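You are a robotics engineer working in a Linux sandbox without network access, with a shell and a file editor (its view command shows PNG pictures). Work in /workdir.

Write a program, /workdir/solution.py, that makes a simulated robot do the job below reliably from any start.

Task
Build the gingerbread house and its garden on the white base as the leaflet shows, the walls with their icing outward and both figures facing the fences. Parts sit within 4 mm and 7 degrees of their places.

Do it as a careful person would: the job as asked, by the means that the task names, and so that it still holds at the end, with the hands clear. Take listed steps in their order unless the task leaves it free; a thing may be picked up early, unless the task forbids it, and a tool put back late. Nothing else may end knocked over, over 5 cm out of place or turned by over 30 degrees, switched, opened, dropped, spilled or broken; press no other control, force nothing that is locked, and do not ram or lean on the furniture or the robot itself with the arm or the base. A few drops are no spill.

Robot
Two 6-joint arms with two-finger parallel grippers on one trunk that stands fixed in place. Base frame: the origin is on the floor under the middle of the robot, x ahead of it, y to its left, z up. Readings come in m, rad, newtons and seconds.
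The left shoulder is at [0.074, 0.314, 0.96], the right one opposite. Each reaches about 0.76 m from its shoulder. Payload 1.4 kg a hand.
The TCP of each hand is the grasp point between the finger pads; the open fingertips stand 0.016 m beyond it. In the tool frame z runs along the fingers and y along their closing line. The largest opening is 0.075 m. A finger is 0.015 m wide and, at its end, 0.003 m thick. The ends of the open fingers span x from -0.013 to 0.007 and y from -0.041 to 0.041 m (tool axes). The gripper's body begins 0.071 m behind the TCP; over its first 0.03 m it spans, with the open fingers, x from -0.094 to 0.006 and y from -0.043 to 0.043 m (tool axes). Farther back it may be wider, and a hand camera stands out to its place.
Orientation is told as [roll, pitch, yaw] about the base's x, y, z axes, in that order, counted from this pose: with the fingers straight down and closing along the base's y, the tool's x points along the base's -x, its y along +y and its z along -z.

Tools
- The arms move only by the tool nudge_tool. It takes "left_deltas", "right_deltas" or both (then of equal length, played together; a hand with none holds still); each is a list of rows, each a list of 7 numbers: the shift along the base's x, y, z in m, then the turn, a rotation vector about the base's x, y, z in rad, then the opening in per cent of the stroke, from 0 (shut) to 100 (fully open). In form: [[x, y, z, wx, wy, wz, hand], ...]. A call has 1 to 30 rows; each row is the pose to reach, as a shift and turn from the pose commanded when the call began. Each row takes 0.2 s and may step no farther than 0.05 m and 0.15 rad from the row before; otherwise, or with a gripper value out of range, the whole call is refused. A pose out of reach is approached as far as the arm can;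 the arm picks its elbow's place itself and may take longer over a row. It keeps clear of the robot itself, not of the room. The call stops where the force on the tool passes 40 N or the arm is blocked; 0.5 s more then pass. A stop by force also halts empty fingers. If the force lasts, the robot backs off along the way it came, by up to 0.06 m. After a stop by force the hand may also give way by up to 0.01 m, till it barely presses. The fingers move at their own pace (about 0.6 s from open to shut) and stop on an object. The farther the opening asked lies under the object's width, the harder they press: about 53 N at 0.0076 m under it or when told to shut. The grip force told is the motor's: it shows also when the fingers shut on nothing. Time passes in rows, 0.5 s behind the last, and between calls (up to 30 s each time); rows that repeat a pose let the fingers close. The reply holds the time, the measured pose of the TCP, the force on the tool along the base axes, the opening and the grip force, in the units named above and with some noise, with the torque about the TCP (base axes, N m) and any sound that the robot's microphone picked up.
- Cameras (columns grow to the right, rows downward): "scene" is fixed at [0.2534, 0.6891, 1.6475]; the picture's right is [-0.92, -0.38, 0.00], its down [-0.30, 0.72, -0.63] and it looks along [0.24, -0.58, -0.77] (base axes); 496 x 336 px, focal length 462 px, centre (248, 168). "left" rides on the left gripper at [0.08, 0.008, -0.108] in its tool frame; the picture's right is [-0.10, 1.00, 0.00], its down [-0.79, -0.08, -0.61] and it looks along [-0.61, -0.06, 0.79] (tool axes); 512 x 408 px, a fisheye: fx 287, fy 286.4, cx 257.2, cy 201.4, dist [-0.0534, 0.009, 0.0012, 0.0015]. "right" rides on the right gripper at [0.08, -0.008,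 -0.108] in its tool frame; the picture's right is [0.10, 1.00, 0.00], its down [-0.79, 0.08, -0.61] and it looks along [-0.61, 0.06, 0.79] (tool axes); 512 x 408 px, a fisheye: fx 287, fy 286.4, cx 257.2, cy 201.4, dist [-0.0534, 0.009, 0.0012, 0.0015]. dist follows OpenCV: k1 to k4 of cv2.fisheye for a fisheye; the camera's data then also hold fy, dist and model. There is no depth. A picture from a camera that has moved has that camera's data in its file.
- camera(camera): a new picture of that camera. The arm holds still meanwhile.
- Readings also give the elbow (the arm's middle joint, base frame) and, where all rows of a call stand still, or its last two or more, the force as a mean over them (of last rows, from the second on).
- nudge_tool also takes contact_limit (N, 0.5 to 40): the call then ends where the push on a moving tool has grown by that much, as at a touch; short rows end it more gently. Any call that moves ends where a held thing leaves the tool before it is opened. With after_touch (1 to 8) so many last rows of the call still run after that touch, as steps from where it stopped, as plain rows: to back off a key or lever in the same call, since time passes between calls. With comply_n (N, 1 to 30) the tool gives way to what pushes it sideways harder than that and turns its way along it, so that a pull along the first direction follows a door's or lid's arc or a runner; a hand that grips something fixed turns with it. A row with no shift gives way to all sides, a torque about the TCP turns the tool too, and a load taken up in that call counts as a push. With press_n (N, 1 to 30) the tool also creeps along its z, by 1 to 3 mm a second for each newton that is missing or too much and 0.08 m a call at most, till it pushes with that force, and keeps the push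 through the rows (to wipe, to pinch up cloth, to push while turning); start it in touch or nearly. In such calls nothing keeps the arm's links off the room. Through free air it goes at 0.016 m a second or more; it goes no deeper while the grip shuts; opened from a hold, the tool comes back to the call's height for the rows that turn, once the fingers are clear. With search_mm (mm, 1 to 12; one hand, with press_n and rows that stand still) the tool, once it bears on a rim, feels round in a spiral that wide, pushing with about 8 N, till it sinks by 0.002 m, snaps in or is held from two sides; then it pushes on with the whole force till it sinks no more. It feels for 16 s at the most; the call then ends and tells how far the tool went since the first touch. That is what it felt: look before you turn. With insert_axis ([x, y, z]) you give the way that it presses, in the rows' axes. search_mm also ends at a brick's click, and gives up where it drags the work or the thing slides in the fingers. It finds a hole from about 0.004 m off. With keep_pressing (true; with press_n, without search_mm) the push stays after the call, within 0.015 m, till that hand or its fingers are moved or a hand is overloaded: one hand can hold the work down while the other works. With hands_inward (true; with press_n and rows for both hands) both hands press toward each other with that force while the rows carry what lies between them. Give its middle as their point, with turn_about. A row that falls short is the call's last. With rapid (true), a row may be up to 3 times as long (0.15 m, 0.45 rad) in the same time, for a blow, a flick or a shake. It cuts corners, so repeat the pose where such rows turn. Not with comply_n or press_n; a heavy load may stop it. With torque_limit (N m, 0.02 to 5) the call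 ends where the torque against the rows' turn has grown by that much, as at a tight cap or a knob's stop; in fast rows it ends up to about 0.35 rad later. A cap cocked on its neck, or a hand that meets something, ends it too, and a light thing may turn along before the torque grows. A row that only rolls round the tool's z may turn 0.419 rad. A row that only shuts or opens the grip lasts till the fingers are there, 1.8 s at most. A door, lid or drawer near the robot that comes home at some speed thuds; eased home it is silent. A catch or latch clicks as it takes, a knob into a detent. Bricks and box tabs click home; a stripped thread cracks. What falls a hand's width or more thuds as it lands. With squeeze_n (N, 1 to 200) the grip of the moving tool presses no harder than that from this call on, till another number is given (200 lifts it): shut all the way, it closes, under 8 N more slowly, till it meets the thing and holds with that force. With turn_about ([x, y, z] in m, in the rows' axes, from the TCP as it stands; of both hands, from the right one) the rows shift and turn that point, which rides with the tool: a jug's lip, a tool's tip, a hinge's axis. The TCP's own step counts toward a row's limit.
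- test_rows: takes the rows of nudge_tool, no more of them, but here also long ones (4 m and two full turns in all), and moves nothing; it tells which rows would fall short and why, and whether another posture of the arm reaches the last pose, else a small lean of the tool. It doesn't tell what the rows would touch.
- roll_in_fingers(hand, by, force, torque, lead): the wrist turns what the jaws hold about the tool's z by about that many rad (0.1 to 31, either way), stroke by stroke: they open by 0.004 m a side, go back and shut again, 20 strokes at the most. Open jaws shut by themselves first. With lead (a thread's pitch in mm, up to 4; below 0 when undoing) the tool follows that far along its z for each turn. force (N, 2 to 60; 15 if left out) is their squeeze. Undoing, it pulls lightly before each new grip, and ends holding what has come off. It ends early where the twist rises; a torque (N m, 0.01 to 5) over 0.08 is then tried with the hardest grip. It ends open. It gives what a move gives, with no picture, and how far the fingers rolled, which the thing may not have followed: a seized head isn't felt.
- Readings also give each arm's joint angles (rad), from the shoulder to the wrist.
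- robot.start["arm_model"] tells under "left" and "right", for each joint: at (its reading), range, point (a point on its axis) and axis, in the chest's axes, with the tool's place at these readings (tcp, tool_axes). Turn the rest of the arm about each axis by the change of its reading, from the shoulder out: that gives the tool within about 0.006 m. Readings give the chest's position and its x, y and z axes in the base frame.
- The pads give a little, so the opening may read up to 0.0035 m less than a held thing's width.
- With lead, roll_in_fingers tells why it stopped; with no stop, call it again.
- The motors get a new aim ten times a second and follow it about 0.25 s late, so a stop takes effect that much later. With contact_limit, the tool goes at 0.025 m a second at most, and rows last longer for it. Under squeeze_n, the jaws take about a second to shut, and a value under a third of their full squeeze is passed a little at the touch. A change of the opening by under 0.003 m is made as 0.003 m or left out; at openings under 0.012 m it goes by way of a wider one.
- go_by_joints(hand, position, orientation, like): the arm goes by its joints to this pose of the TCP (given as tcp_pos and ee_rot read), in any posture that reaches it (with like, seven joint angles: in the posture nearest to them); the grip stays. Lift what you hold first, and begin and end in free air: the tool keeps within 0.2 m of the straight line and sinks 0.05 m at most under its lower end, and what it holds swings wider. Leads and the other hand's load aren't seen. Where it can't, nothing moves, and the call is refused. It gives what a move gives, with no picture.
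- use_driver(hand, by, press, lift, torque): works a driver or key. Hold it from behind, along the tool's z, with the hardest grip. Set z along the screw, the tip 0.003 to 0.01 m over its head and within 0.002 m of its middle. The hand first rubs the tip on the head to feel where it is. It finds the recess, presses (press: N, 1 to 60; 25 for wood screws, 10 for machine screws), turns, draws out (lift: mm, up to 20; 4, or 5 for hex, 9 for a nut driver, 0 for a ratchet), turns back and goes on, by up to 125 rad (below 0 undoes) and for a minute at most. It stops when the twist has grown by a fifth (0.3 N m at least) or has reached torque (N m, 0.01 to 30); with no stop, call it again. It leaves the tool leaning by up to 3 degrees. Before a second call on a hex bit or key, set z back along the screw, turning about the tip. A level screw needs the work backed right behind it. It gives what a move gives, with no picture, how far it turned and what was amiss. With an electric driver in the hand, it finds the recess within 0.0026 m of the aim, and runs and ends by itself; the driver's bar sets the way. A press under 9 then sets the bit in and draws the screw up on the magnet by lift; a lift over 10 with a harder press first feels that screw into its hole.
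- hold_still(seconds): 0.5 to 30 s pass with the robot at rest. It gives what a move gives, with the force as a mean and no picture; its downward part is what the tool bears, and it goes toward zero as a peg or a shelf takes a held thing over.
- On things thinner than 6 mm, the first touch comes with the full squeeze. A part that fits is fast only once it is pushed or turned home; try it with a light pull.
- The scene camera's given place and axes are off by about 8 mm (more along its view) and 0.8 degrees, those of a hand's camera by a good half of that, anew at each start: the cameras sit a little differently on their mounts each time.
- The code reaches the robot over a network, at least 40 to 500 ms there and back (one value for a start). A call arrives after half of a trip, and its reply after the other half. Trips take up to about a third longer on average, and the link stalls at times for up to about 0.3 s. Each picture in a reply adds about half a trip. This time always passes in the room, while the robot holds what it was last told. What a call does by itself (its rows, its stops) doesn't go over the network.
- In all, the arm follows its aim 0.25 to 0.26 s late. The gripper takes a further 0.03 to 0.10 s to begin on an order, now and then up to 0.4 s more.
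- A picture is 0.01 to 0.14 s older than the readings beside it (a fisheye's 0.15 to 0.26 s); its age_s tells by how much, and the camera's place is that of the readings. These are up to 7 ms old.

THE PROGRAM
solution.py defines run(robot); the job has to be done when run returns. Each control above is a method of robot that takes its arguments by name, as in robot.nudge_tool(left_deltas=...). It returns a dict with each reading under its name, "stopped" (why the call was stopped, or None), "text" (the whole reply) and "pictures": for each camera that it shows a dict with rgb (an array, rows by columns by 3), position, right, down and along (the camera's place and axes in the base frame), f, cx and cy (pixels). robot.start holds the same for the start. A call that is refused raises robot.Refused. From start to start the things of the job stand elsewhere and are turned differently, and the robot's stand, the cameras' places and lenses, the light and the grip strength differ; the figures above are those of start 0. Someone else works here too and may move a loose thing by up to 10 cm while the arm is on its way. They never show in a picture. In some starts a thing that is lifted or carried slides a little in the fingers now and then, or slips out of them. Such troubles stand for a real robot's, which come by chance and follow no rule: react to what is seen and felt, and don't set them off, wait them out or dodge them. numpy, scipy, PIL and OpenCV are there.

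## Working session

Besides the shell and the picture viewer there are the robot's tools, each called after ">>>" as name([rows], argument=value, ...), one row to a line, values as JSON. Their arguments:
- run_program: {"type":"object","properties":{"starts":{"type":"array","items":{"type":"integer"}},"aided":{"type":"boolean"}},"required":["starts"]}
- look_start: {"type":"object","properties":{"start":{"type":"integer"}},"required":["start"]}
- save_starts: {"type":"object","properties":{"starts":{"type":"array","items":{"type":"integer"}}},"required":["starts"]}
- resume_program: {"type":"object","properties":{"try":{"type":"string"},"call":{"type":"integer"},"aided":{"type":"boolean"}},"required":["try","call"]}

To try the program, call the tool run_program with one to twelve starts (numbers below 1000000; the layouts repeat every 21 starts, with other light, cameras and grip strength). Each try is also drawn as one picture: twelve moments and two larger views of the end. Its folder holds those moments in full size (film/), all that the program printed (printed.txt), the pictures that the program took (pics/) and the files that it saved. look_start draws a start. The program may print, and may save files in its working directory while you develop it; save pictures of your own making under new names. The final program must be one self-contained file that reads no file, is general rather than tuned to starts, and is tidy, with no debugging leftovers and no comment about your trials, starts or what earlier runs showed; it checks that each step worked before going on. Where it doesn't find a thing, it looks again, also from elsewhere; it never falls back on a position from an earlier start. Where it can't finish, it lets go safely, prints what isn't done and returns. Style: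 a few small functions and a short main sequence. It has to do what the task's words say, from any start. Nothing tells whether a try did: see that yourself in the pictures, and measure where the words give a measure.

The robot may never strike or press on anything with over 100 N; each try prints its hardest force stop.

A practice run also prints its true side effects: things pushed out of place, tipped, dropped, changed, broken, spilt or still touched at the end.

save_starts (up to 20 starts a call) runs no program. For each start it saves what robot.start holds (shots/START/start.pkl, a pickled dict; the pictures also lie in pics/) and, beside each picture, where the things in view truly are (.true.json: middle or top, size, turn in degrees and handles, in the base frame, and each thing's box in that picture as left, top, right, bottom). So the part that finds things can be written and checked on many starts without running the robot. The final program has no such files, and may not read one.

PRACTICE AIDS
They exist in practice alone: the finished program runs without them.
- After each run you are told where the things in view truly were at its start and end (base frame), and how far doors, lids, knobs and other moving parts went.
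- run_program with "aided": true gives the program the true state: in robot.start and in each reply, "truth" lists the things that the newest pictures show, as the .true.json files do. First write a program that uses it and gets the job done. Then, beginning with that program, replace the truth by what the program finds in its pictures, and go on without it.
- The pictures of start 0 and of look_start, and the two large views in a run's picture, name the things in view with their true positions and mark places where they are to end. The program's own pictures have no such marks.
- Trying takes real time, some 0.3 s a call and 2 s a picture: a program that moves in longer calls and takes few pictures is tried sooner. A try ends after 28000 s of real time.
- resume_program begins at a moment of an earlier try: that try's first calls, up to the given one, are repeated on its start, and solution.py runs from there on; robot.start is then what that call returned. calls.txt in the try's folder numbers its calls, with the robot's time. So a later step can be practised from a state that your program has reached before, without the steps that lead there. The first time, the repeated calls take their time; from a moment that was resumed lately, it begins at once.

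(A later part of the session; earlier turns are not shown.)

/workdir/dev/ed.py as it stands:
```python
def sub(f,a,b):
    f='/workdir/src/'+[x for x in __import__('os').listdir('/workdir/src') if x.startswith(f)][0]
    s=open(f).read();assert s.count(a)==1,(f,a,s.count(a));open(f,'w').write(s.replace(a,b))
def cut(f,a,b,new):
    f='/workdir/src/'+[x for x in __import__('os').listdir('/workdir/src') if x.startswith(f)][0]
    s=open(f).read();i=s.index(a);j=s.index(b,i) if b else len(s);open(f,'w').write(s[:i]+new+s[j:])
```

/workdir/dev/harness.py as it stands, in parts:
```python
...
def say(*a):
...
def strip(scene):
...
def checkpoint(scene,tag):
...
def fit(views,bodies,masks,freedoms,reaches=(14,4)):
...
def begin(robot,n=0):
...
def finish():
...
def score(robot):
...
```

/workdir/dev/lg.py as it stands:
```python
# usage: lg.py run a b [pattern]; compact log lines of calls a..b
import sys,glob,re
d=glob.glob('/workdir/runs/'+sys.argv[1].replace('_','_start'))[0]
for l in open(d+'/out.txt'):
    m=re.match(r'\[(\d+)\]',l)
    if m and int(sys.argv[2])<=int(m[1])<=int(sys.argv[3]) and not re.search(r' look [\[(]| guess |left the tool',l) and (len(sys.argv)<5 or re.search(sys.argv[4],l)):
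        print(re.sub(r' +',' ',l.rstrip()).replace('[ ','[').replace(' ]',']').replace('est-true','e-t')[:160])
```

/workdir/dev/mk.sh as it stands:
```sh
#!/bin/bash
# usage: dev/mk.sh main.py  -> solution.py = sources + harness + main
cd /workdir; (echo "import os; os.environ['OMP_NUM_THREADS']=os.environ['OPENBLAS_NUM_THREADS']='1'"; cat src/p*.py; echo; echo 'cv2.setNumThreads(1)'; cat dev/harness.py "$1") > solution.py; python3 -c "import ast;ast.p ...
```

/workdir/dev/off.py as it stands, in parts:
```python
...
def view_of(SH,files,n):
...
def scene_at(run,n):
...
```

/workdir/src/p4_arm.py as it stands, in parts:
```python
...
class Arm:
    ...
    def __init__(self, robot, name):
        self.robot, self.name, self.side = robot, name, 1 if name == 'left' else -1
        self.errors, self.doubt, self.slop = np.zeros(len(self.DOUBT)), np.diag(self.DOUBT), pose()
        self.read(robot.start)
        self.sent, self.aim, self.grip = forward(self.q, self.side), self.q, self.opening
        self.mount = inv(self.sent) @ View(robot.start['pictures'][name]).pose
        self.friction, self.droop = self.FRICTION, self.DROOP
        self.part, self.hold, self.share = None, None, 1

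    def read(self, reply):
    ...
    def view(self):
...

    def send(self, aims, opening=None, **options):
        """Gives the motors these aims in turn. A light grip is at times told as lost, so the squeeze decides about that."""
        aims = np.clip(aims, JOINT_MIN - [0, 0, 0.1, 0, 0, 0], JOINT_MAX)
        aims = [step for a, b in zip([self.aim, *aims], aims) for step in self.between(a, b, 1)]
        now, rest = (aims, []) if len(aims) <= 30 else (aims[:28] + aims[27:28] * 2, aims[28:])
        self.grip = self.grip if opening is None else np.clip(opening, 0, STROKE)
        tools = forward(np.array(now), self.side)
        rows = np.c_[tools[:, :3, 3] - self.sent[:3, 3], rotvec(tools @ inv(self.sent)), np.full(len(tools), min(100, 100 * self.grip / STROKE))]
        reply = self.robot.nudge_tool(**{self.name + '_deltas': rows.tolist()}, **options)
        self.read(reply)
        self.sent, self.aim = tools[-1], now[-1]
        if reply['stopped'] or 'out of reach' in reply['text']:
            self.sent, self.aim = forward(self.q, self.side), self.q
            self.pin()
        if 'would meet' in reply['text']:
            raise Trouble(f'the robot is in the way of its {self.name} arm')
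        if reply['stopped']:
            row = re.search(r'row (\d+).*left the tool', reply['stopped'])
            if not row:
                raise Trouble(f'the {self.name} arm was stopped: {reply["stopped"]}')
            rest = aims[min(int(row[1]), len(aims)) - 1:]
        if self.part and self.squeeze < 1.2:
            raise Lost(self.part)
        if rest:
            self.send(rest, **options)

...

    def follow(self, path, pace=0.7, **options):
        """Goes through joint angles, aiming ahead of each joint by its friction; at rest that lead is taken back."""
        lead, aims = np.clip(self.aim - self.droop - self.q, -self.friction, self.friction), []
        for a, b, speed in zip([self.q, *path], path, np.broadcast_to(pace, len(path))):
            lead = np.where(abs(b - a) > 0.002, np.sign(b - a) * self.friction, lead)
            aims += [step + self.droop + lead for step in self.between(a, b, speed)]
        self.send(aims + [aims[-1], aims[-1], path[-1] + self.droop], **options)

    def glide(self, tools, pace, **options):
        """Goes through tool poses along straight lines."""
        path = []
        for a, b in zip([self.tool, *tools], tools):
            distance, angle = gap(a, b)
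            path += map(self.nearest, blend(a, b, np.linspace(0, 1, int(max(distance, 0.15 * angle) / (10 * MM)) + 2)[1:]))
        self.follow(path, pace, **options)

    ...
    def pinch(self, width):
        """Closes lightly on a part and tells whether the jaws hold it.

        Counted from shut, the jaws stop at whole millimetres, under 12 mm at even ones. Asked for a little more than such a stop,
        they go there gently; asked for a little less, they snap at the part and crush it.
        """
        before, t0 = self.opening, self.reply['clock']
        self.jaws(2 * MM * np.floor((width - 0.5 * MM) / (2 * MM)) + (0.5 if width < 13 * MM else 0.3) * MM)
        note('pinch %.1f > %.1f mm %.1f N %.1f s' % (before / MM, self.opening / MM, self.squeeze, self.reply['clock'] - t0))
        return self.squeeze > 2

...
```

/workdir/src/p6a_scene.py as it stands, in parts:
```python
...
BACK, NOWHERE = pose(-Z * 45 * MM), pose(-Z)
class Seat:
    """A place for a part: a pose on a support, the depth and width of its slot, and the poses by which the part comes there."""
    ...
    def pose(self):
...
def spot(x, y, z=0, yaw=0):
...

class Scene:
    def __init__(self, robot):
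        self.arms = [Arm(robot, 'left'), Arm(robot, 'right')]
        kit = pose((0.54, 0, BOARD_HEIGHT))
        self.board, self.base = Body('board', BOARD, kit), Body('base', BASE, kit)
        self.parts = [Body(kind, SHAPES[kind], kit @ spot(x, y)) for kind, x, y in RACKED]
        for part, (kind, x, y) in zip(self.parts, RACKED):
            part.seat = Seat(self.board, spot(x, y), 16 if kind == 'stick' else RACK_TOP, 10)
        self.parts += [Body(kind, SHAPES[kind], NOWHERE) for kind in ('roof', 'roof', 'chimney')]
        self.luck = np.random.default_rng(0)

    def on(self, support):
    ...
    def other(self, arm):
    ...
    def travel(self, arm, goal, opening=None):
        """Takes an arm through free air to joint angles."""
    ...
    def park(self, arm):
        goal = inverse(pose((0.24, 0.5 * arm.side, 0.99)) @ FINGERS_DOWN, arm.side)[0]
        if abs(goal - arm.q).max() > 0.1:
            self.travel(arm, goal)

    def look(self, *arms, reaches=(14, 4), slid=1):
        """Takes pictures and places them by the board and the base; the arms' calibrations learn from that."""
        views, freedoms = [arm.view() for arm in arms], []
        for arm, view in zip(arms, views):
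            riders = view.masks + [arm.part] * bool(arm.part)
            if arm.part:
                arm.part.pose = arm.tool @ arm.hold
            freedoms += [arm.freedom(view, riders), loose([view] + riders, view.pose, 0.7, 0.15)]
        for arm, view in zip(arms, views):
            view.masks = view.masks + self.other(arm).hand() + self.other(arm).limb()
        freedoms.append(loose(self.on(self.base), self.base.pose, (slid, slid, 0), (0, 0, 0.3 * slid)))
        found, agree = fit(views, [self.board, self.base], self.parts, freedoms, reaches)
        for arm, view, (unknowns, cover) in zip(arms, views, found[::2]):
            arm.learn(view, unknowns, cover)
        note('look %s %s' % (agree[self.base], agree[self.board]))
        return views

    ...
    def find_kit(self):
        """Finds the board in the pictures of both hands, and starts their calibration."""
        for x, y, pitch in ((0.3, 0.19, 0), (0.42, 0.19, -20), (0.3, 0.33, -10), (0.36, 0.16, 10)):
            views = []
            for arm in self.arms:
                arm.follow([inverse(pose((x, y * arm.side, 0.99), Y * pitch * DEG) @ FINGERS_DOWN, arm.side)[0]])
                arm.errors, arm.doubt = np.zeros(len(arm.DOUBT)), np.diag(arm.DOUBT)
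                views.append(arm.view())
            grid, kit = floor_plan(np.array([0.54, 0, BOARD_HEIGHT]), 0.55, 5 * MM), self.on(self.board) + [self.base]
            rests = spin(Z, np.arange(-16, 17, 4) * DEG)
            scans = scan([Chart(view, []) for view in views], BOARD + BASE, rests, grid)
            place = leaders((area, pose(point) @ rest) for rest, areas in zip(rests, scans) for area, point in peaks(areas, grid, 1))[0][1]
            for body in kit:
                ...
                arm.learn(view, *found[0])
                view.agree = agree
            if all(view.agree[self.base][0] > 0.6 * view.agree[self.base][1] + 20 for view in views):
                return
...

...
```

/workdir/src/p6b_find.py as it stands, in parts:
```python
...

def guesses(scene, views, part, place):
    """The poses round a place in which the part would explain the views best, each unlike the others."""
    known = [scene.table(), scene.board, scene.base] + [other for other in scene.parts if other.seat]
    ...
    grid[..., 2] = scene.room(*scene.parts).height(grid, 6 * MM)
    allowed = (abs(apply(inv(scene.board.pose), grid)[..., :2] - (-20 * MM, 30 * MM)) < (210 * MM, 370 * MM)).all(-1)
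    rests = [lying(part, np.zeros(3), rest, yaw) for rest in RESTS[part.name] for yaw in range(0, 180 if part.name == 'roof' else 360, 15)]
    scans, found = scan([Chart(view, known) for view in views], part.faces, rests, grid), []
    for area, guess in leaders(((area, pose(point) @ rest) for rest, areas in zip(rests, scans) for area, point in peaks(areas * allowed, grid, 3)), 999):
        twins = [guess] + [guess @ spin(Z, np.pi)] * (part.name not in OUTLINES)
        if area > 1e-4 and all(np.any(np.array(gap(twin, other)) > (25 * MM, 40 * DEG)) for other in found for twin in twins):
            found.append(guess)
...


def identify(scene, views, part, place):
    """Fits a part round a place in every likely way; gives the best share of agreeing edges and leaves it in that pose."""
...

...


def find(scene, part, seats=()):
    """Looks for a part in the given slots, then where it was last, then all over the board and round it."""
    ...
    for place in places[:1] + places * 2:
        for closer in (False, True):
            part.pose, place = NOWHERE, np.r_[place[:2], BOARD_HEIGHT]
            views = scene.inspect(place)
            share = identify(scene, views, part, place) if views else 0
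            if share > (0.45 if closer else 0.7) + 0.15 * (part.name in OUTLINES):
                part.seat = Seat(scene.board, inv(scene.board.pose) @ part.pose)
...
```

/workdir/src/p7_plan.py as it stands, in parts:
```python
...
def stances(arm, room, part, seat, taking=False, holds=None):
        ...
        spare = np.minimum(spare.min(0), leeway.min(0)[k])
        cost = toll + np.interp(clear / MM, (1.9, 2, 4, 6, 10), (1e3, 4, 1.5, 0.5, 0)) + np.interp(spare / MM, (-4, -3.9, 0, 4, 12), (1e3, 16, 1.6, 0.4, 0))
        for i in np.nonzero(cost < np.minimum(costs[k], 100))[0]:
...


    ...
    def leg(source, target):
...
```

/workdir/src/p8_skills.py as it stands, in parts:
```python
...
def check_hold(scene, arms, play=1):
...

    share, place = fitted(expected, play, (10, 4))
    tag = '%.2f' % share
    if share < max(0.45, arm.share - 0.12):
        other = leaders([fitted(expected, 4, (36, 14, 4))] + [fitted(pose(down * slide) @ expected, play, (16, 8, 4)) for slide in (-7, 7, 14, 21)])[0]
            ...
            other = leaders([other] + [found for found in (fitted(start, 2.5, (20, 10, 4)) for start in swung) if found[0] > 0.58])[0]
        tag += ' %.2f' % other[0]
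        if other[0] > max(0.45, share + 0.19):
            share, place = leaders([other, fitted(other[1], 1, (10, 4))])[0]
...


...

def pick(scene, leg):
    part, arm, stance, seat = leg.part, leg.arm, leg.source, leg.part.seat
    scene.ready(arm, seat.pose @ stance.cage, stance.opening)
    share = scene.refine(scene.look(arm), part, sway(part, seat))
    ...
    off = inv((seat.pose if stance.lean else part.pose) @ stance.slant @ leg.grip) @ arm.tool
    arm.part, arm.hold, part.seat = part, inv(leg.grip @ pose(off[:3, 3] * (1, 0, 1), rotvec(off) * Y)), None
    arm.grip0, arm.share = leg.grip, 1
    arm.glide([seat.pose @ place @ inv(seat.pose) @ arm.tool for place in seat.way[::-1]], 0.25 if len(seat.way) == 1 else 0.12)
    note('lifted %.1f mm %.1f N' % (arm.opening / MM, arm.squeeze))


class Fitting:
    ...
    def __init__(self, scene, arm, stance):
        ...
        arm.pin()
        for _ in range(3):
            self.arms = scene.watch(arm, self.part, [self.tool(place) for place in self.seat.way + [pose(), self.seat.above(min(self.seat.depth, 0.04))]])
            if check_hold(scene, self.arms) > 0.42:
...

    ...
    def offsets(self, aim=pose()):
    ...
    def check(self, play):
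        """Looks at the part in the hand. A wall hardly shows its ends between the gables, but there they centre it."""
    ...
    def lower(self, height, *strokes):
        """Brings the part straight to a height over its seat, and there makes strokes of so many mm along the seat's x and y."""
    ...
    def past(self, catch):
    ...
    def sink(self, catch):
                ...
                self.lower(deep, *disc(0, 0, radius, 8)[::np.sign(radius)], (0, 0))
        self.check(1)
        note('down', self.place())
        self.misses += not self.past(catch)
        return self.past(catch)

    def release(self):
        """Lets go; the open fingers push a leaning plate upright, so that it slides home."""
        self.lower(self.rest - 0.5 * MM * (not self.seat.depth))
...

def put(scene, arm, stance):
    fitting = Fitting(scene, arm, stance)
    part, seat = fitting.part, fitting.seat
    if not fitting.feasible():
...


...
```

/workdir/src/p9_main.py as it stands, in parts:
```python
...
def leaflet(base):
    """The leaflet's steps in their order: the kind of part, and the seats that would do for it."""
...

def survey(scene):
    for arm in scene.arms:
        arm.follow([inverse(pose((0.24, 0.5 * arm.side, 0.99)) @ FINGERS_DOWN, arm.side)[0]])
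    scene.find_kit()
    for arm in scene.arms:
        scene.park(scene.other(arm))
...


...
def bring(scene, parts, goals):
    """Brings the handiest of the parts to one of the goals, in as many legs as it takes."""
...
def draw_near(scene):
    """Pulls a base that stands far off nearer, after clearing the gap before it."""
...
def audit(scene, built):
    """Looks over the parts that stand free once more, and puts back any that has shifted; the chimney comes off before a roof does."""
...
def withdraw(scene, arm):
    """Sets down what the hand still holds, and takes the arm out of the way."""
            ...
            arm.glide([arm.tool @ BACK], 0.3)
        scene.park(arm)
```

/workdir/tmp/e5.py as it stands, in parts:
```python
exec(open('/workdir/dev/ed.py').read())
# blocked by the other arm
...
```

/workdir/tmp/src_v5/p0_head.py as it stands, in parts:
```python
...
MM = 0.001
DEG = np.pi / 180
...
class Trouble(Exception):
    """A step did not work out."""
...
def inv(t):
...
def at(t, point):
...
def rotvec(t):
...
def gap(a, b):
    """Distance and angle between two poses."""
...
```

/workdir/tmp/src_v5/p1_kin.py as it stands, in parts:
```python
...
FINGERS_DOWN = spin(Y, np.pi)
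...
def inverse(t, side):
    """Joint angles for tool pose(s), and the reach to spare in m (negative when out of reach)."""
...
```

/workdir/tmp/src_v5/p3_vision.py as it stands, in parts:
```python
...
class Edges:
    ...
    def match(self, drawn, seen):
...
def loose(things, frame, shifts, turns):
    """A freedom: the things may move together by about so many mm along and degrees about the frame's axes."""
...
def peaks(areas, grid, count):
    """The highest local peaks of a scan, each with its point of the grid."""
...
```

```bash
cd /workdir; cp -r src tmp/src_v6; cat > tmp/e6.py <<'EOF'
exec(open('/workdir/dev/ed.py').read())
sub('p6b','''def guesses(scene, views, part, place):
    """The poses round a place in which the part would explain the views best, each unlike the others."""''','''def guesses(scene, views, part, place, reach):
    """The poses round a place in which the part would explain the views best: each unlike the others, and only a few at any one spot."""''')
sub('p6b','''< (210 * MM, 370 * MM)).all(-1)
''','''< (210 * MM, 370 * MM)).all(-1)
    allowed &= abs(grid - place)[..., :2].max(-1) < reach
''')
sub('p6b','peaks(areas * allowed, grid, 3)','peaks(areas * allowed, grid, 6)')
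sub('p6b','''        if area > 1e-4 and all(''','''        crowded = sum(gap(guess, other)[0] < reach / 3 for other in found) > 2
        if area > 1e-4 and not crowded and all(''')
sub('p6b','def identify(scene, views, part, place):','def identify(scene, views, part, place, reach):')
sub('p6b','guesses(scene, views, part, place):\n        best','guesses(scene, views, part, place, reach):\n        best')
sub('p6b','''        for closer in (False, True):''','''        for reach, enough in ((0.22, 0.7), (0.05, 0.45)):''')
sub('p6b','identify(scene, views, part, place) if views','identify(scene, views, part, place, reach) if views')
sub('p6b','(0.45 if closer else 0.7)','enough')
sub('p7','np.interp(clear / MM, (1.9, 2, 4, 6, 10), (1e3, 4, 1.5, 0.5, 0))','np.interp(clear / MM, (-0.1, 0, 2, 4, 6, 10), (1e3, 9.5, 4, 1.5, 0.5, 0))')
EOF
python3 tmp/e6.py; cat dev/base.py | head -20; cat > tmp/g3.py <<'EOF'
exec(open('/workdir/dev/off.py').read())
import time
def note(*a): pass
run='043_285'
for ns,place,reach in (((35,37),(-20,-240),.22),((39,41),(-20,-240),.22),((48,49),(-110,-40),.22),((52,53),(150,-150),.22),((57,59),(60,40),.22),((62,64),(170,-133),.05),((62,64),(170,-133),.22),((130,132),(60,40),.22)):
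    S,SH,files=scene_at(run,ns[1]);part=S.parts[13];part.pose=NOWHERE
    for p in S.parts[11:13]: p.seat=Seat(S.board,inv(S.board.pose)@p.pose)
    ns=[max(k for k in files if k<=n) for n in ns]
    views=[view_of(SH,files,n) for n in ns];t=time.time()
    s=identify(S,views,part,at(S.board.pose,(place[0]*MM,place[1]*MM,0)),reach)
    print(ns,reach,'%.2f'%s,at(inv(S.board.pose),part.middle)*1e3,rotvec(inv(S.board.pose)@part.pose)/DEG,'%.1fs'%(time.time()-t))
EOF
python3 tmp/g3.py
```

```text
import sys,pickle,json,glob,os,time
for f in [os.path.basename(f)[:-3] for f in sorted(glob.glob("/workdir/src/p*.py"))]: exec(compile(open(f'/workdir/src/{f}.py').read().replace('        self.colour = np.array(colour, np.float32)','        self.colour = np.array(colour, np.float32);self.corners=[corners,*holes]'),f,'exec'))
sys.path.insert(0,'/workdir/dev')
from mont import mont
np.set_printoptions(precision=1,suppress=True,linewidth=200)
def toolof(r,n): return pose(r[n+'_tcp_pos'],Rotation.from_euler('xyz',r[n+'_ee_rot']).as_rotvec())@FINGERS_DOWN
ORG={0:(.61,.05),1:(.51,-.1),2:(.46,-.1),3:(.56,-.05),4:(.56,-.05),5:(.61,0),6:(.46,-.05),7:(.46,-.05),8:(.56,0),9:(.61,-.1),10:(.56,-.05),11:(.46,0),12:(.56,-.05),13:(.61,.05),14:(.51,0),15:(.51,.1),16:(.61,0),17:(.56,0),18:(.51,-.05),19:(.51,-.1)}
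MOUNT={'left':pose(np.array([79.9,7.7,-106.75])*MM,np.array([-496.7,-547.4,1601.8])*MM),'right':pose(np.array([79.9,-7.2,-106.7])*MM,np.array([-533.8,-483.7,1415.2])*MM)}
def load(f):
    p=json.load(open(f[:-4]+'.json'));p['rgb']=cv2.imread(f)[...,::-1];return View(p)
def kit(start):
    K=pose((*ORG[start%21],0.752))
    return [Body('board',BOARD,K),Body('base',BASE,K)]+[Body(k,SHAPES[k],K@pose((x*MM,y*MM,0))) for k,x,y in RACKED]
def overlay(view,bodies,s=2,rot=True,gain=1.0):
    c,d,o=render(view,bodies)
    im=cv2.resize(np.clip(view.rgb*180*gain,0,255).astype(np.uint8),None,fx=s,fy=s,interpolation=cv2.INTER_CUBIC)
    c=cv2.resize(c,im.shape[1::-1],interpolation=cv2.INTER_NEAREST)
    e=np.zeros(im.shape[:2],bool);e[:,:-1]|=abs(np.diff(c,axis=1)).sum(2)>0.03;e[:-1]|=abs(np.diff(c,axis=0)).sum(2)>0.03
    im[e]=im[e]*0.4+np.array((0,255,255))*0.6
    im=im[...,::-1]
[35, 37] 0.22 0.12 [102.1 -57.3  41.9] [-0.  -0.  89.7] 5.6s
[39, 41] 0.22 0.12 [ 155.6 -144.7    1. ] [-90.   53.   90.1] 3.5s
[47, 49] 0.22 0.12 [ 93.2 136.4  42. ] [-0.   0.  -0.2] 3.3s
[51, 53] 0.22 0.57 [ 173.9 -136.     3. ] [123.1  -8.8 123. ] 8.2s
[57, 59] 0.22 0.54 [ 173.4 -132.3    3.2] [124.9  -5.  125. ] 6.4s
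[62, 64] 0.05 0.66 [ 174.7 -135.8    1. ] [ 5.7 89.9 -5.7] 8.9s
[62, 64] 0.22 0.66 [ 174.7 -135.8    1. ] [ 5.7 89.9 -5.7] 8.1s
[130, 132] 0.22 0.28 [ 166.4 -126.1    3.4] [ 10.6  89.5 -10.6] 8.7s
```

```bash
cd /workdir; python3 dev/lg.py 043_282 590 680 | cut -c1-135 | head -64
```

```text
[590] stir [-3.7 0.8 12.7] [-0.3 0.6 0.]
[592] stir [-0.3 0.6 9.9] [-0. -0. 0.1]
[596] hold 0.59 0.64 3.7 N [0.9 -6.1 -5.8] [-4.8 -0.2 0.3] | e-t [14.4 1. -0.9] yaw 2.1 tilt 9/10
[596] down [-1. -5.5 12.6] [-3.2 -0.2 0.7]
[596] stance 1.3 > 1.3 lean 9
[599] hold 0.56 4.0 N [1. -6.4 -5.7] [-5.6 -0.1 0.4] | e-t [14.6 0.9 -0.8] yaw 2.7 tilt 9/9
[599] hover [-1. 1. 17.6] [-0.9 -0.3 -0.1]
[601] stir [-4. 1.2 15.3] [-1.2 0.5 -0.3]
[603] stir [-2.9 0.9 11.9] [-0.8 0.4 -0.1]
[607] hold 0.62 3.8 N [0.8 -3.3 -4.6] [-3.8 -0.1 0.4] | e-t [14.9 0. -0.8] yaw 2.9 tilt 9/9
[607] down [-2.5 2.3 12.7] [0.5 0.1 -0.1]
[607] stance 1.3 > 1.5 lean 6
[610] hold 0.74 3.7 N [0.8 -3.1 -2.2] [-3.2 -0.1 0.5] | e-t [13.5 1.2 1.4] yaw 2.8 tilt 6/7
[610] hover [0.9 2. 25.6] [0.4 0.3 -0.1]
[611] stir [-3.4 0.4 13.3] [0.2 1.3 0.]
[613] stir [1.1 1.9 8.8] [0.4 0.3 0.]
[615] hold 0.67 3.6 N [0.8 -2.6 -2.4] [-2.9 -0. 0.5] | e-t [15. -0.1 -0.4] yaw 3.0 tilt 6/7
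[615] down [-0.6 1.3 9.8] [0.7 0.4 0.1]
[615] stance 1.5 > 1.3 lean 6
[621] hold 0.60 3.9 N [0.3 5.7 -0.3] [3.6 0. 0.5] | e-t [15.2 -0.5 -0.7] yaw 3.7 tilt 8/11
[621] hover [0.3 10.1 12.7] [6.6 -0.8 -0.8]
[621] stance 1.3 > 1.3 lean 6
[624] hold 0.79 3.4 N [0.4 6.6 0.7] [5.8 0. 0.7] | e-t [15.3 -0. 0.2] yaw 4.0 tilt 7/7
[624] hover [-3.9 1.9 23.4] [2.1 0.2 -0.1]
[625] stir [-4.9 0.8 14.1] [1.9 0.5 -0.]
[627] stir [-7. 0.8 12.4] [2.1 0.8 0.]
[632] hold 0.70 4.1 N [0.2 8.7 1.9] [7.9 0. 0.7] | e-t [15.6 -0.3 -1.1] yaw 3.2 tilt 7/7
[632] down [-1.8 0.7 11.2] [3.8 -0.4 -0.1]
[632] stance 1.3 > 1.4 lean 6
[636] hold 0.76 3.9 N [0.3 9.7 3.2] [9.7 0. 0.8] | e-t [15.6 0.2 -0.7] yaw 3.9 tilt 6/6
[636] hover [-0.7 4.7 19.5] [1.7 -0.2 -0.1]
[637] stir [-0.5 4.7 12.1] [1.8 0.2 -0.1]
[639] stir [-0.9 3.7 11.8] [1.4 0.2 -0.2]
[644] hold 0.53 0.75 3.9 N [-0.2 15.2 6.4] [17.2 -0.1 1.6] | e-t [16. -0.3 -0.8] yaw 5.0 tilt 10/10
[644] down [-1. 7.7 11.8] [8.7 -0.3 0.2]
[644] stance 1.4 > 1.5 lean 6
[647] hold 0.55 0.65 5.2 N [-0.7 14.5 9.5] [17.3 0. 1.6] | e-t [13.7 0.3 -0.2] yaw 3.7 tilt 6/6
[647] hover [0.8 1.8 22.] [0.5 -0.1 -0.2]
[647] stance 1.5 > 1.3 lean 9
[650] hold 0.72 4.7 N [-0.6 15. 7.2] [16.6 0. 1.7] | e-t [14.9 0.1 0.6] yaw 3.9 tilt 9/9
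[650] hover [-3.9 -1.9 21.1] [-1.1 0.4 0.3]
[650] stance 1.3 > 1.4 lean 6
[653] hold 0.72 5.0 N [-0.4 15.2 7.] [16.9 -0. 1.7] | e-t [15.4 0.5 0.3] yaw 3.8 tilt 6/6
[653] hover [-1. -2.3 20.5] [0.2 -0.1 -0.1]
[654] stir [-0.7 -2. 9.4] [0.3 -0.1 -0.2]
[654] stir [-0.7 -2. 9.4] [0.3 -0.1 -0.2]
[656] hold 0.73 4.4 N [-0.5 16.5 7.8] [18.5 -0. 1.7] | e-t [14.9 0.8 -0.4] yaw 3.8 tilt 6/6
[656] down [-1.2 -0.3 9.8] [1.7 -0.3 -0.3]
[656] stance 1.4 > 1.3 lean 9
[660] hold 0.70 4.0 N [-0.8 16.5 9.2] [19.1 0.1 1.8] | e-t [15. 0.2 0.7] yaw 3.8 tilt 9/9
[660] hover [-0.5 -0.1 22.1] [0.3 -0. -0.1]
[662] stir [-0.1 -0.7 8.4] [0.3 0.1 -0.]
[662] stir [-0.1 -0.7 8.4] [0.3 0.1 -0.]
[664] hold 0.70 3.9 N [-0.7 16.5 7.9] [18.6 0.1 1.8] | e-t [15.3 -0.2 -0.1] yaw 3.9 tilt 9/9
[664] down [-1.9 -0.2 8.4] [-0.2 0.1 0.1]
[665] home [-1.5 0. 8.8] [-0.1 0.4 0.]
[672] placed 0.68 off 0.16 [0.5 -0.4 0.3] [-0.1 -0.5 0.2] | e-t [14.5 -0.1 0.3] yaw 3.1 tilt 1/0
[672] CHECKPOINT put real 2480 cpu 249 clock 1716
[672] pointed tree [0. 18. 53.] r c7.2 tilt 39 camdn lean 0/0 open 27/27 to [40. -114.]
[679] rest 0.72 [-0.5 -0.4 -0.] [0. 0.3 -0.] | e-t [19.7 -7.8 -0.3] yaw 2.6 tilt 0/0
```

```bash
cd /workdir; python3 dev/lg.py 043_290 225 290 | cut -c1-135 | head -60; python3 dev/lg.py 043_276 160 260 'MISHAP|tilt *[0-9]+ cam|stance|hold' | cut -c1-135 | head -30
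```

```text
[225] hold 0.54 3.6 N [-1.5 -0.1 0.4] [0.3 0.2 -0.1] | e-t [-1.1 -8.3 1.2] yaw -1.0 tilt 0/0
[225] hover [-0.4 0. 20.2] [0.1 0.1 0.4]
[226] stir [-1.5 1.2 7.8] [0.2 0. 0.6]
[226] stir [-1.5 1.2 7.8] [0.2 0. 0.6]
[228] hold 0.33 0.39 3.3 N [-1.9 -2.5 1.2] [-2.1 0.1 -0.4] | e-t [-2.1 -7.7 1.2] yaw -1.2 tilt 2/0
[228] down [-0.9 -1.3 9.2] [-2.3 -0.1 0.3]
[228] stance 0.0 > 0.0 lean 0.0
[234] hold 0.57 3.5 N [-1.6 -1. 0.2] [-0.5 0.3 -0.] | e-t [-0.6 -8.1 1.] yaw -0.4 tilt 2/2
[234] hover [1.5 1. 19.] [1.7 -0.1 0.1]
[235] stir [3.9 5.8 13.6] [2.6 -0.6 0.1]
[236] stir [4.2 6.7 11.6] [3. -0.4 0.2]
[240] hold 0.43 0.51 3.1 N [-1.5 -1.1 1.5] [-2.3 0.5 0.2] | e-t [2.4 -7.8 -0.] yaw 0.2 tilt 1/1
[240] down [-1. 0.4 11.] [0.6 0.1 0.6]
[240] stance 0.0 > 0.0 lean 0.0
[246] hold 0.59 3.2 N [-1.9 -3.2 2.6] [-2.5 0.5 0.2] | e-t [-0.4 -8.2 -0.3] yaw -0.5 tilt 0/1
[246] hover [3.5 -0.1 20.7] [-0.2 -0.2 -0.]
[247] stir [3. 1.8 13.3] [0.2 -0.4 0.2]
[248] stir [4.6 2.8 12.9] [0.7 -0.1 0.]
[252] hold 0.45 0.50 3.8 N [-2. -6.1 5.4] [-5.6 0.5 0.1] | e-t [-1. -8.6 1.6] yaw -0.2 tilt 3/1
[252] down [-0.4 -1.9 9.7] [-3.3 0.3 0.3]
[252] stance 0.0 > 0.5 lean 0.0
[259] hold 0.47 3.9 N [-1.9 -4.6 4.1] [-3.7 0.5 0.2] | e-t [0.1 -7.4 0.3] yaw -0.7 tilt 2/2
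[259] hover [-1.4 1.1 18.4] [2. 0.2 -0.1]
[260] stir [-1.7 1.5 7.4] [2. 0.2 0.]
[260] stir [-1.7 1.5 7.4] [2. 0.2 0.]
[262] hold 0.38 0.26 3.6 N [-2.1 -5.3 6.2] [-4.1 0.5 0.1] | e-t [-0.5 -8. 2.2] yaw -0.7 tilt 2/2
[262] down [-1.8 0.9 9.2] [1.6 0.1 -0.2]
[262] stance 0.5 > 0.2 lean 0.0
[269] hold 0.58 3.8 N [-2.1 -4.2 4.3] [-3.2 0.7 0.3] | e-t [-0.4 -7.5 0.3] yaw -0.1 tilt 1/1
[269] hover [-0.4 0.4 18.3] [0.8 0.4 0.4]
[270] stir [-0.9 0.9 7.6] [1. 0.4 0.4]
[270] stir [-0.9 0.9 7.6] [1. 0.4 0.4]
[272] hold 0.43 0.43 4.0 N [-2.1 -6.9 7.2] [-5.1 0.7 0.3] | e-t [-1.5 -7.8 2.7] yaw -0.1 tilt 1/0
[272] down [-1.4 -0.5 10.7] [-0.9 0.4 0.4]
[272] stance 0.2 > 0.4 lean 0.0
[278] hold 0.45 0.45 3.7 N [-2.1 -6.5 6.9] [-5.5 0.8 0.3] | e-t [-1.6 -8.5 2.4] yaw -0.3 tilt 0/1
[278] hover [0.6 -0.2 18.4] [-0.4 0.1 0.2]
[279] stir [-0.6 1.1 6.4] [-0.3 0.4 0.3]
[279] stir [-0.6 1.1 6.4] [-0.3 0.4 0.3]
[281] hold 0.37 0.39 3.5 N [-2.2 -4.1 7.8] [-5. 0.7 0.3] | e-t [0.8 -8.6 2.9] yaw -0.2 tilt 0/0
[281] down [-0.7 0.1 7.9] [0.2 0.4 0.3]
[282] home [-1.3 1.3 3.1] [0.3 0.4 0.3]
[286] placed 0.76 off 0.05 [-0.1 -0.1 -0.7] [-0.1 -0.3 -0.] | e-t [0.3 -8.4 -0.7] yaw -0.5 tilt 0/0
[286] CHECKPOINT put real 1169 cpu 108 clock 714
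[286] roof [0. 0. 18.] r c6.0 tilt 3 camdn lean 0/0 open 40/40 to [-68. 16.]
[164] wall [0. -16. 52.] l c9.3 tilt 39 camdn lean 0/9 open 27/27 to [35. -44.]
[182] hold 0.76 0.78 3.7 N [-0.3 1.9 -0.2] [0.1 0.3 -0.5] | e-t [0.6 2.2 -0.] yaw 0.2 tilt 9/9
[182] stance 5.8 > inf lean None
[182] MISHAP the wall has shifted in the fingers
[182] wall [0. -18. 52.] l c13.3 tilt 40 camdn lean -3/-3 open 25/25 to [20. 245.]
[190] hold 0.82 3.3 N [-0.3 -2.8 -2.1] [-3.7 0.1 -0.5] | e-t [-1.5 3.2 0.1] yaw 0.5 tilt 5/5
[190] stance 0.4 > 0.4 lean -3
[194] hold 0.76 3.9 N [-0.2 -2.7 -2.] [-3.7 0. -0.5] | e-t [-1.1 3.5 0.1] yaw 0.4 tilt 3/3
[197] hold 0.75 3.9 N [0.1 -2.9 -2.] [-3.7 -0.1 -0.5] | e-t [-1.4 3.5 -0.7] yaw 0.4 tilt 4/4
[205] wall [0. -32. 52.] l c12.6 tilt 39 camdn lean -3/18 open 26/32 to [35. -44.]
[223] hold 0.62 0.67 3.6 N [0. -3.7 3.2] [-5. 0.2 0.1] | e-t [1.9 2.6 0.3] yaw -1.2 tilt 18/18
[223] stance 8.3 > inf lean None
[223] MISHAP the wall has shifted in the fingers
[223] wall [-0. -32. 46.] l c14.8 tilt 34 camdn lean 0/0 open 26/26 to [-36. 96.]
[229] hold 0.75 4.2 N [-0.3 -4.5 3.4] [-6. 0.4 -0.1] | e-t [0.6 2.7 -0.6] yaw 0.9 tilt 1/0
[229] stance 0.0 > 0.0 lean 0
[233] hold 0.75 4.0 N [-0.3 -4.6 3.2] [-6.2 0.5 -0.2] | e-t [0.7 2.3 -0.9] yaw -0.0 tilt 0/2
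[238] wall [0. 0. 52.] r c3.7 tilt 20 camdn lean 0/0 open 27/27 to [35. -44.]
[254] hold 0.44 0.41 3.9 N [0.4 -1.6 -0.5] [-1. 0.1 -0.1] | e-t [1.3 3.4 -0.4] yaw 0.7 tilt 1/0
[254] stance 0.0 > 0.0 lean 0.0
[260] hold 0.51 3.9 N [-0.5 -0.8 -0.7] [-0. 0.5 -0.2] | e-t [0.8 2.9 -0.8] yaw -0.2 tilt 1/1
```

```bash
cd /workdir; cat > tmp/d1.py <<'EOF'
import glob,re,collections
import numpy as np
C=collections.Counter()
for f in sorted(glob.glob('runs/043_*/out.txt')):
    L=[l for l in open(f) if 'look' not in l];kind=''
    for i,l in enumerate(L):
        m=re.match(r'\[\d+\] ([a-z ]+) \[.*tilt.*cam',l)
        if m: kind=m[1]
        if ' down [' in l:
            v=[float(x) for x in re.findall(r'-?\d+\.\d*',l)]
            ok='stance' not in L[i+1] and 'MISHAP' not in L[i+1]
            C[kind,ok]+=1
            if not ok: print(f[9:17],kind,l.strip()[:70],'|',re.sub(' +',' ',L[i-1][L[i-1].find('est-true'):].strip()))
print(sorted(C.items()))
EOF
python3 tmp/d1.py
```

```text
start273 wall [210]   down [-0.1  0.5  9.1] [ 0.9 -0.   0.2] | est-true [-1.7 -4.6 0.1] yaw 0.3 tilt 3/3
start277 gable [89]   down [-1.8 -5.4 10.2] [-3.3  1.   0.8] | est-true [ -8.7 -18.8 -1.2] yaw -3.2 tilt 8/7
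start282 forked tree [596]   down [-1.  -5.5 12.6] [-3.2 -0.2  0.7] | est-true [14.4 1. -0.9] yaw 2.1 tilt 9/10
start282 forked tree [607]   down [-2.5  2.3 12.7] [ 0.5  0.1 -0.1] | est-true [14.9 0. -0.8] yaw 2.9 tilt 9/9
start282 forked tree [615]   down [-0.6  1.3  9.8] [0.7 0.4 0.1] | est-true [15. -0.1 -0.4] yaw 3.0 tilt 6/7
start282 forked tree [632]   down [-1.8  0.7 11.2] [ 3.8 -0.4 -0.1] | est-true [15.6 -0.3 -1.1] yaw 3.2 tilt 7/7
start282 forked tree [644]   down [-1.   7.7 11.8] [ 8.7 -0.3  0.2] | est-true [16. -0.3 -0.8] yaw 5.0 tilt 10/10
start282 forked tree [656]   down [-1.2 -0.3  9.8] [ 1.7 -0.3 -0.3] | est-true [14.9 0.8 -0.4] yaw 3.8 tilt 6/6
start283 wall [302]   down [-6.4 -2.9 11.3] [-0.1  1.1  0.4] | est-true [ 3.2 -11.3 -0.7] yaw 0.1 tilt 1/1
start286 figure [495]   down [ 0.5  0.5 10.3] [ 0.1 -0.2 -0. ] | est-true [1.1 3.5 0.3] yaw 2.9 tilt 0/1
start290 gable [134]   down [0.1 9.8 8.1] [ 6.8 -0.3 -0.4] | est-true [-1.6 -6.6 -0.3] yaw -1.2 tilt 7/7
start290 wall [228]   down [-0.9 -1.3  9.2] [-2.3 -0.1  0.3] | est-true [-2.1 -7.7 1.2] yaw -1.2 tilt 2/0
start290 wall [240]   down [-1.   0.4 11. ] [0.6 0.1 0.6] | est-true [ 2.4 -7.8 -0. ] yaw 0.2 tilt 1/1
start290 wall [252]   down [-0.4 -1.9  9.7] [-3.3  0.3  0.3] | est-true [-1. -8.6 1.6] yaw -0.2 tilt 3/1
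start290 wall [262]   down [-1.8  0.9  9.2] [ 1.6  0.1 -0.2] | est-true [-0.5 -8. 2.2] yaw -0.7 tilt 2/2
start290 wall [272]   down [-1.4 -0.5 10.7] [-0.9  0.4  0.4] | est-true [-1.5 -7.8 2.7] yaw -0.1 tilt 1/0
[(('fence', True), 20), (('figure', False), 1), (('figure', True), 20), (('forked tree', False), 6), (('forked tree', True), 11), (('gable', False), 2), (('gable', True), 29), (('pointed tree', True), 31), (('stick', True), 10), (('wall', False), 7), (('wall', True), 30)]
```

```bash
cd /workdir; cat > tmp/e7.py <<'EOF'
exec(open('/workdir/dev/ed.py').read())
sub('p8','''        self.check(1)
        note('down', self.place())
        self.misses''','''        self.check(1)
        if not self.past(catch) and self.offsets()[:, 2].mean() < catch - 2.5 * MM:
            note('deeper', self.place())
            self.lower(deep - 2 * MM)
            self.check(1)
        note('down', self.place())
        self.misses''')
# dev-only lines stand alone
sub('p8','''    tag = '%.2f' % share
''','''    tag = '%.2f' % share  #D
''')
sub('p8','''        tag += ' %.2f' % other[0]
''','''        tag += ' %.2f' % other[0]  #D
''')
sub('p8','''    arm.grip0, arm.share = leg.grip, 1
''','''    arm.grip0 = leg.grip  #D
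''')
sub('p8','''    arm.part, arm.hold, part.seat = part, inv(leg.grip @ pose(off[:3, 3] * (1, 0, 1), rotvec(off) * Y)), None
''','''    arm.hold = inv(leg.grip @ pose(off[:3, 3] * (1, 0, 1), rotvec(off) * Y))
    arm.part, arm.share, part.seat = part, 1, None
''')
sub('p8','''def pick(scene, leg):
''','''def pick(scene, leg):
    """Looks at the part once more, takes it with the leg's grip and lifts it out."""
''')
sub('p8','''def put(scene, arm, stance):
''','''def put(scene, arm, stance):
    """Puts the part in the arm's hand on the stance's seat, lets go and checks that it sits there."""
''')
sub('p4','''        before, t0 = self.opening, self.reply['clock']
''','''        before, t0 = self.opening, self.reply['clock']  #D
''')
sub('p4','''        reply = self.robot.nudge_tool(**{self.name + '_deltas': rows.tolist()}, **options)
        self.read(reply)
''','''        try:
            reply = self.robot.nudge_tool(**{self.name + '_deltas': rows.tolist()})
        except self.robot.Refused as refusal:
            raise Trouble(f'a move of the {self.name} arm was refused: {refusal}') from refusal
        self.read(reply)
''')
sub('p4','def send(self, aims, opening=None, **options):','def send(self, aims, opening=None):')
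sub('p4','self.send(rest, **options)','self.send(rest)')
sub('p4','def follow(self, path, pace=0.7, **options):','def follow(self, path, pace=0.7, opening=None):')
sub('p4','path[-1] + self.droop], **options)','path[-1] + self.droop], opening)')
sub('p4','def glide(self, tools, pace, **options):','def glide(self, tools, pace):')
sub('p4','self.follow(path, pace, **options)','self.follow(path, pace)')
cut('p4','''        for _ in range(3):
            try:''','''    def follow(''','''        with contextlib.suppress(self.robot.Refused):
            for _ in range(3):
                self.read(self.robot.go_by_joints(hand=self.name, position=self.sent[:3, 3].tolist(), orientation=turn.tolist(),
                                                  like=list(self.reply[self.name + '_joint angles'])))
                if not self.reply['stopped']:
                    break

''')
sub('p4','''        self.friction, self.droop = self.FRICTION, self.DROOP
''','''        self.friction, self.droop = self.FRICTION, self.DROOP
        self.parked = inverse(pose((0.24, 0.5 * self.side, 0.99)) @ FINGERS_DOWN, self.side)[0]
''')
sub('p6a','''        goal = inverse(pose((0.24, 0.5 * arm.side, 0.99)) @ FINGERS_DOWN, arm.side)[0]
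        if abs(goal - arm.q).max() > 0.1:
            self.travel(arm, goal)''','''        if abs(arm.parked - arm.q).max() > 0.1:
            self.travel(arm, arm.parked)''')
sub('p6a','''            views = []
            for arm in self.arms:
                arm.follow(''','''            views, matches = [], []
            for arm in self.arms:
                arm.follow(''')
sub('p6a','''                view.agree = agree
            if all(view.agree[self.base][0] > 0.6 * view.agree[self.base][1] + 20 for view in views):''','''                matches.append(agree[self.base])
            if all(good > 0.6 * total + 20 for good, total in matches):''')
sub('p6a','''class Scene:
''','''class Scene:
    """The two arms, and where the board, the base and the parts are thought to be."""

''')
sub('p6a','''        found, agree = fit(views, [self.board, self.base], self.parts, freedoms, reaches)
''','''        found, agree = fit(views, [self.board, self.base], self.parts, freedoms, reaches)  #F found, _ = fit(views, [self.board, self.base], self.parts, freedoms, reaches)
''')
sub('p9','''def survey(scene):
    for arm in scene.arms:
        arm.follow([inverse(pose((0.24, 0.5 * arm.side, 0.99)) @ FINGERS_DOWN, arm.side)[0]])
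''','''def survey(scene):
    """Finds the kit, calibrates both arms on it and looks for the parts that lie loose."""
    for arm in scene.arms:
        arm.follow([arm.parked])
''')
sub('p9','''        scene.park(arm)
''','''        scene.park(arm)


def run(robot):
    cv2.setNumThreads(1)
    scene, built = Scene(robot), {}
    try:
        survey(scene)
        checkpoint(scene, 'found')
        draw_near(scene)
        for kind, goals in leaflet(scene.base):
            built[bring(scene, [part for part in scene.parts if part.name == kind and part not in built], goals)] = goals
        say('AUDIT')
        audit(scene, built)
    except Trouble as trouble:
        say('NOT DONE', trouble)
        print(f'Stopped, as {trouble}.')
    for arm in scene.arms:
        withdraw(scene, arm)
    checkpoint(scene, 'end')
    missing = [part.name for part in scene.parts if part.seat not in built.get(part, ())]
    print('Not in place: ' + ', '.join(missing) if missing else 'The house and its garden are built.')
''')
EOF
python3 tmp/e7.py && cat > dev/m9.py <<'EOF'
_run=run
def run(robot):
    robot=begin(robot)
    try: _run(robot);score(robot)
    except Exception: say(traceback.format_exc())
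    finally: finish()
EOF
cat > dev/final.py <<'EOF'
# builds the tidy program from the sources
import glob,re,sys
out=[]
for l in ''.join(open(f).read() for f in sorted(glob.glob('/workdir/src/p*.py'))).splitlines():
    if re.match(r'\s*(note|say|checkpoint)\(',l) or l.endswith('#D'): continue
    if '#F ' in l: l=re.match(r'\s*',l)[0]+l.split('#F ')[1]
    out.append(l)
open(sys.argv[1],'w').write('\n'.join(out)+'\n')
EOF
python3 dev/final.py tmp/final.py; python3 -m pyflakes tmp/final.py 2>&1 | head; python3 -c "
import ast;ast.parse(open('tmp/final.py').read())"; wc tmp/final.py; awk 'length>150' tmp/final.py | wc -l; grep -n "options" src/p4*; grep -n "travel(\|follow(\|glide(" src/*.py | grep "=" | grep -v def | cut -c1-170; sed -n 1,40p dev/sum.py
```

```text
python3.13: No module named pyflakes
 1671 11905 90582 tmp/final.py
7
src/p6a_scene.py:59:        arm.follow(route(arm, room, goal, arm.load()), (0.3, 0.5, 0.5, 0.3) if arm.part else (0.5, 0.8, 0.8, 0.5), opening=opening)
src/p8_skills.py:80:    arm.glide([seat.pose @ place @ inv(seat.pose) @ arm.tool for place in seat.way[::-1]], 0.25 if len(seat.way) == 1 else 0.12)
# usage: sum.py run  ; short summary of each start of a run
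import sys,glob,re
for d in sorted(glob.glob('/workdir/runs/%s*'%sys.argv[1].replace('_','_start'))):
    try: L=open(d+'/out.txt').read().split('\n')
    except Exception: print(d,'no out');continue
    st=int(d.split('start')[1]);ck=[l for l in L if 'CHECKPOINT' in l]
    print('==',d.split('/')[-1],'layout',st%21,'legs',sum('CHECKPOINT put' in l for l in L),'hovers',sum(' hover ' in l for l in L),ck[-1].split('CHECKPOINT')[1] if ck else '')
    cur='';hov=0
    for i,l in enumerate(L):
        m=re.match(r'\[\d+\] ([a-z][a-z ]+) \[',l)
        if m: cur=m[1];hov=0
        if 'AUDIT' in l: cur='audit'
        hov+=' hover ' in l
        if 'CHECKPOINT put' in l and hov>3: print('   ',cur,l.split()[0],'hovers',hov)
        p=re.search(r'pinch .* > ([\d.]+) mm ([\d.]+) N ([\d.]+) s',l);o=re.search(r'placed ([\d.]+) off ([\d.]+)',l)
        if any(k in l for k in('MISHAP','TROUBLE','Error','NOT DONE','rake','REFUSED','SCORE')) or 'STOPPED' in l and 'left the tool' not in l or p and (float(p[2])<2.2 or float(p[2])>6.9 and float(p[1])<20 and cur not in('stick','chimney','')) or o and (float(o[1])<=.35 or float(o[2])>=.75): print('   ',cur,re.sub(' +',' ',l)[:200 if 'SCORE' in l else 125])
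```

```bash
cd /workdir; cat > dev/lint.py <<'EOF'
import ast,sys,builtins,symtable,collections,re
src=open(sys.argv[1]).read();top=symtable.symtable(src,'f','exec')
defined={s.get_name() for s in top.get_symbols() if s.is_assigned() or s.is_imported() or s.is_namespace()}
def walk(t):
    for s in t.get_symbols():
        n=s.get_name()
        if s.is_global() and s.is_referenced() and n not in defined and not hasattr(builtins,n): print('undefined',n,'in',t.get_name())
        if t.get_type()=='function' and s.is_local() and not s.is_referenced() and n not in('_','self','.0') and len(re.findall(r'\b'+re.escape(n)+r'\b',src))<3: print('unused local',n,t.get_name())
    for c in t.get_children(): walk(c)
walk(top)
words=collections.Counter(re.findall(r'[A-Za-z_]\w*',src))
print('once only:',[n for n in defined if words[n]==1],[n.name for n in ast.walk(ast.parse(src)) if isinstance(n,ast.FunctionDef) and words[n.name]==1])
EOF
python3 dev/lint.py tmp/final.py; dev/mk.sh dev/m9.py; python3 dev/lint.py solution.py | head -5
```

```text
unused local twins guesses
unused local under_hooks leaflet
once only: [] []
unused local twins guesses
unused local under_hooks leaflet
unused local near truth
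unused local B score
once only: ['restore', 'sys', 'strip', 'json'] ['strip', 'restore', '__getattr__', 'persistent_id', 'persistent_load']
```

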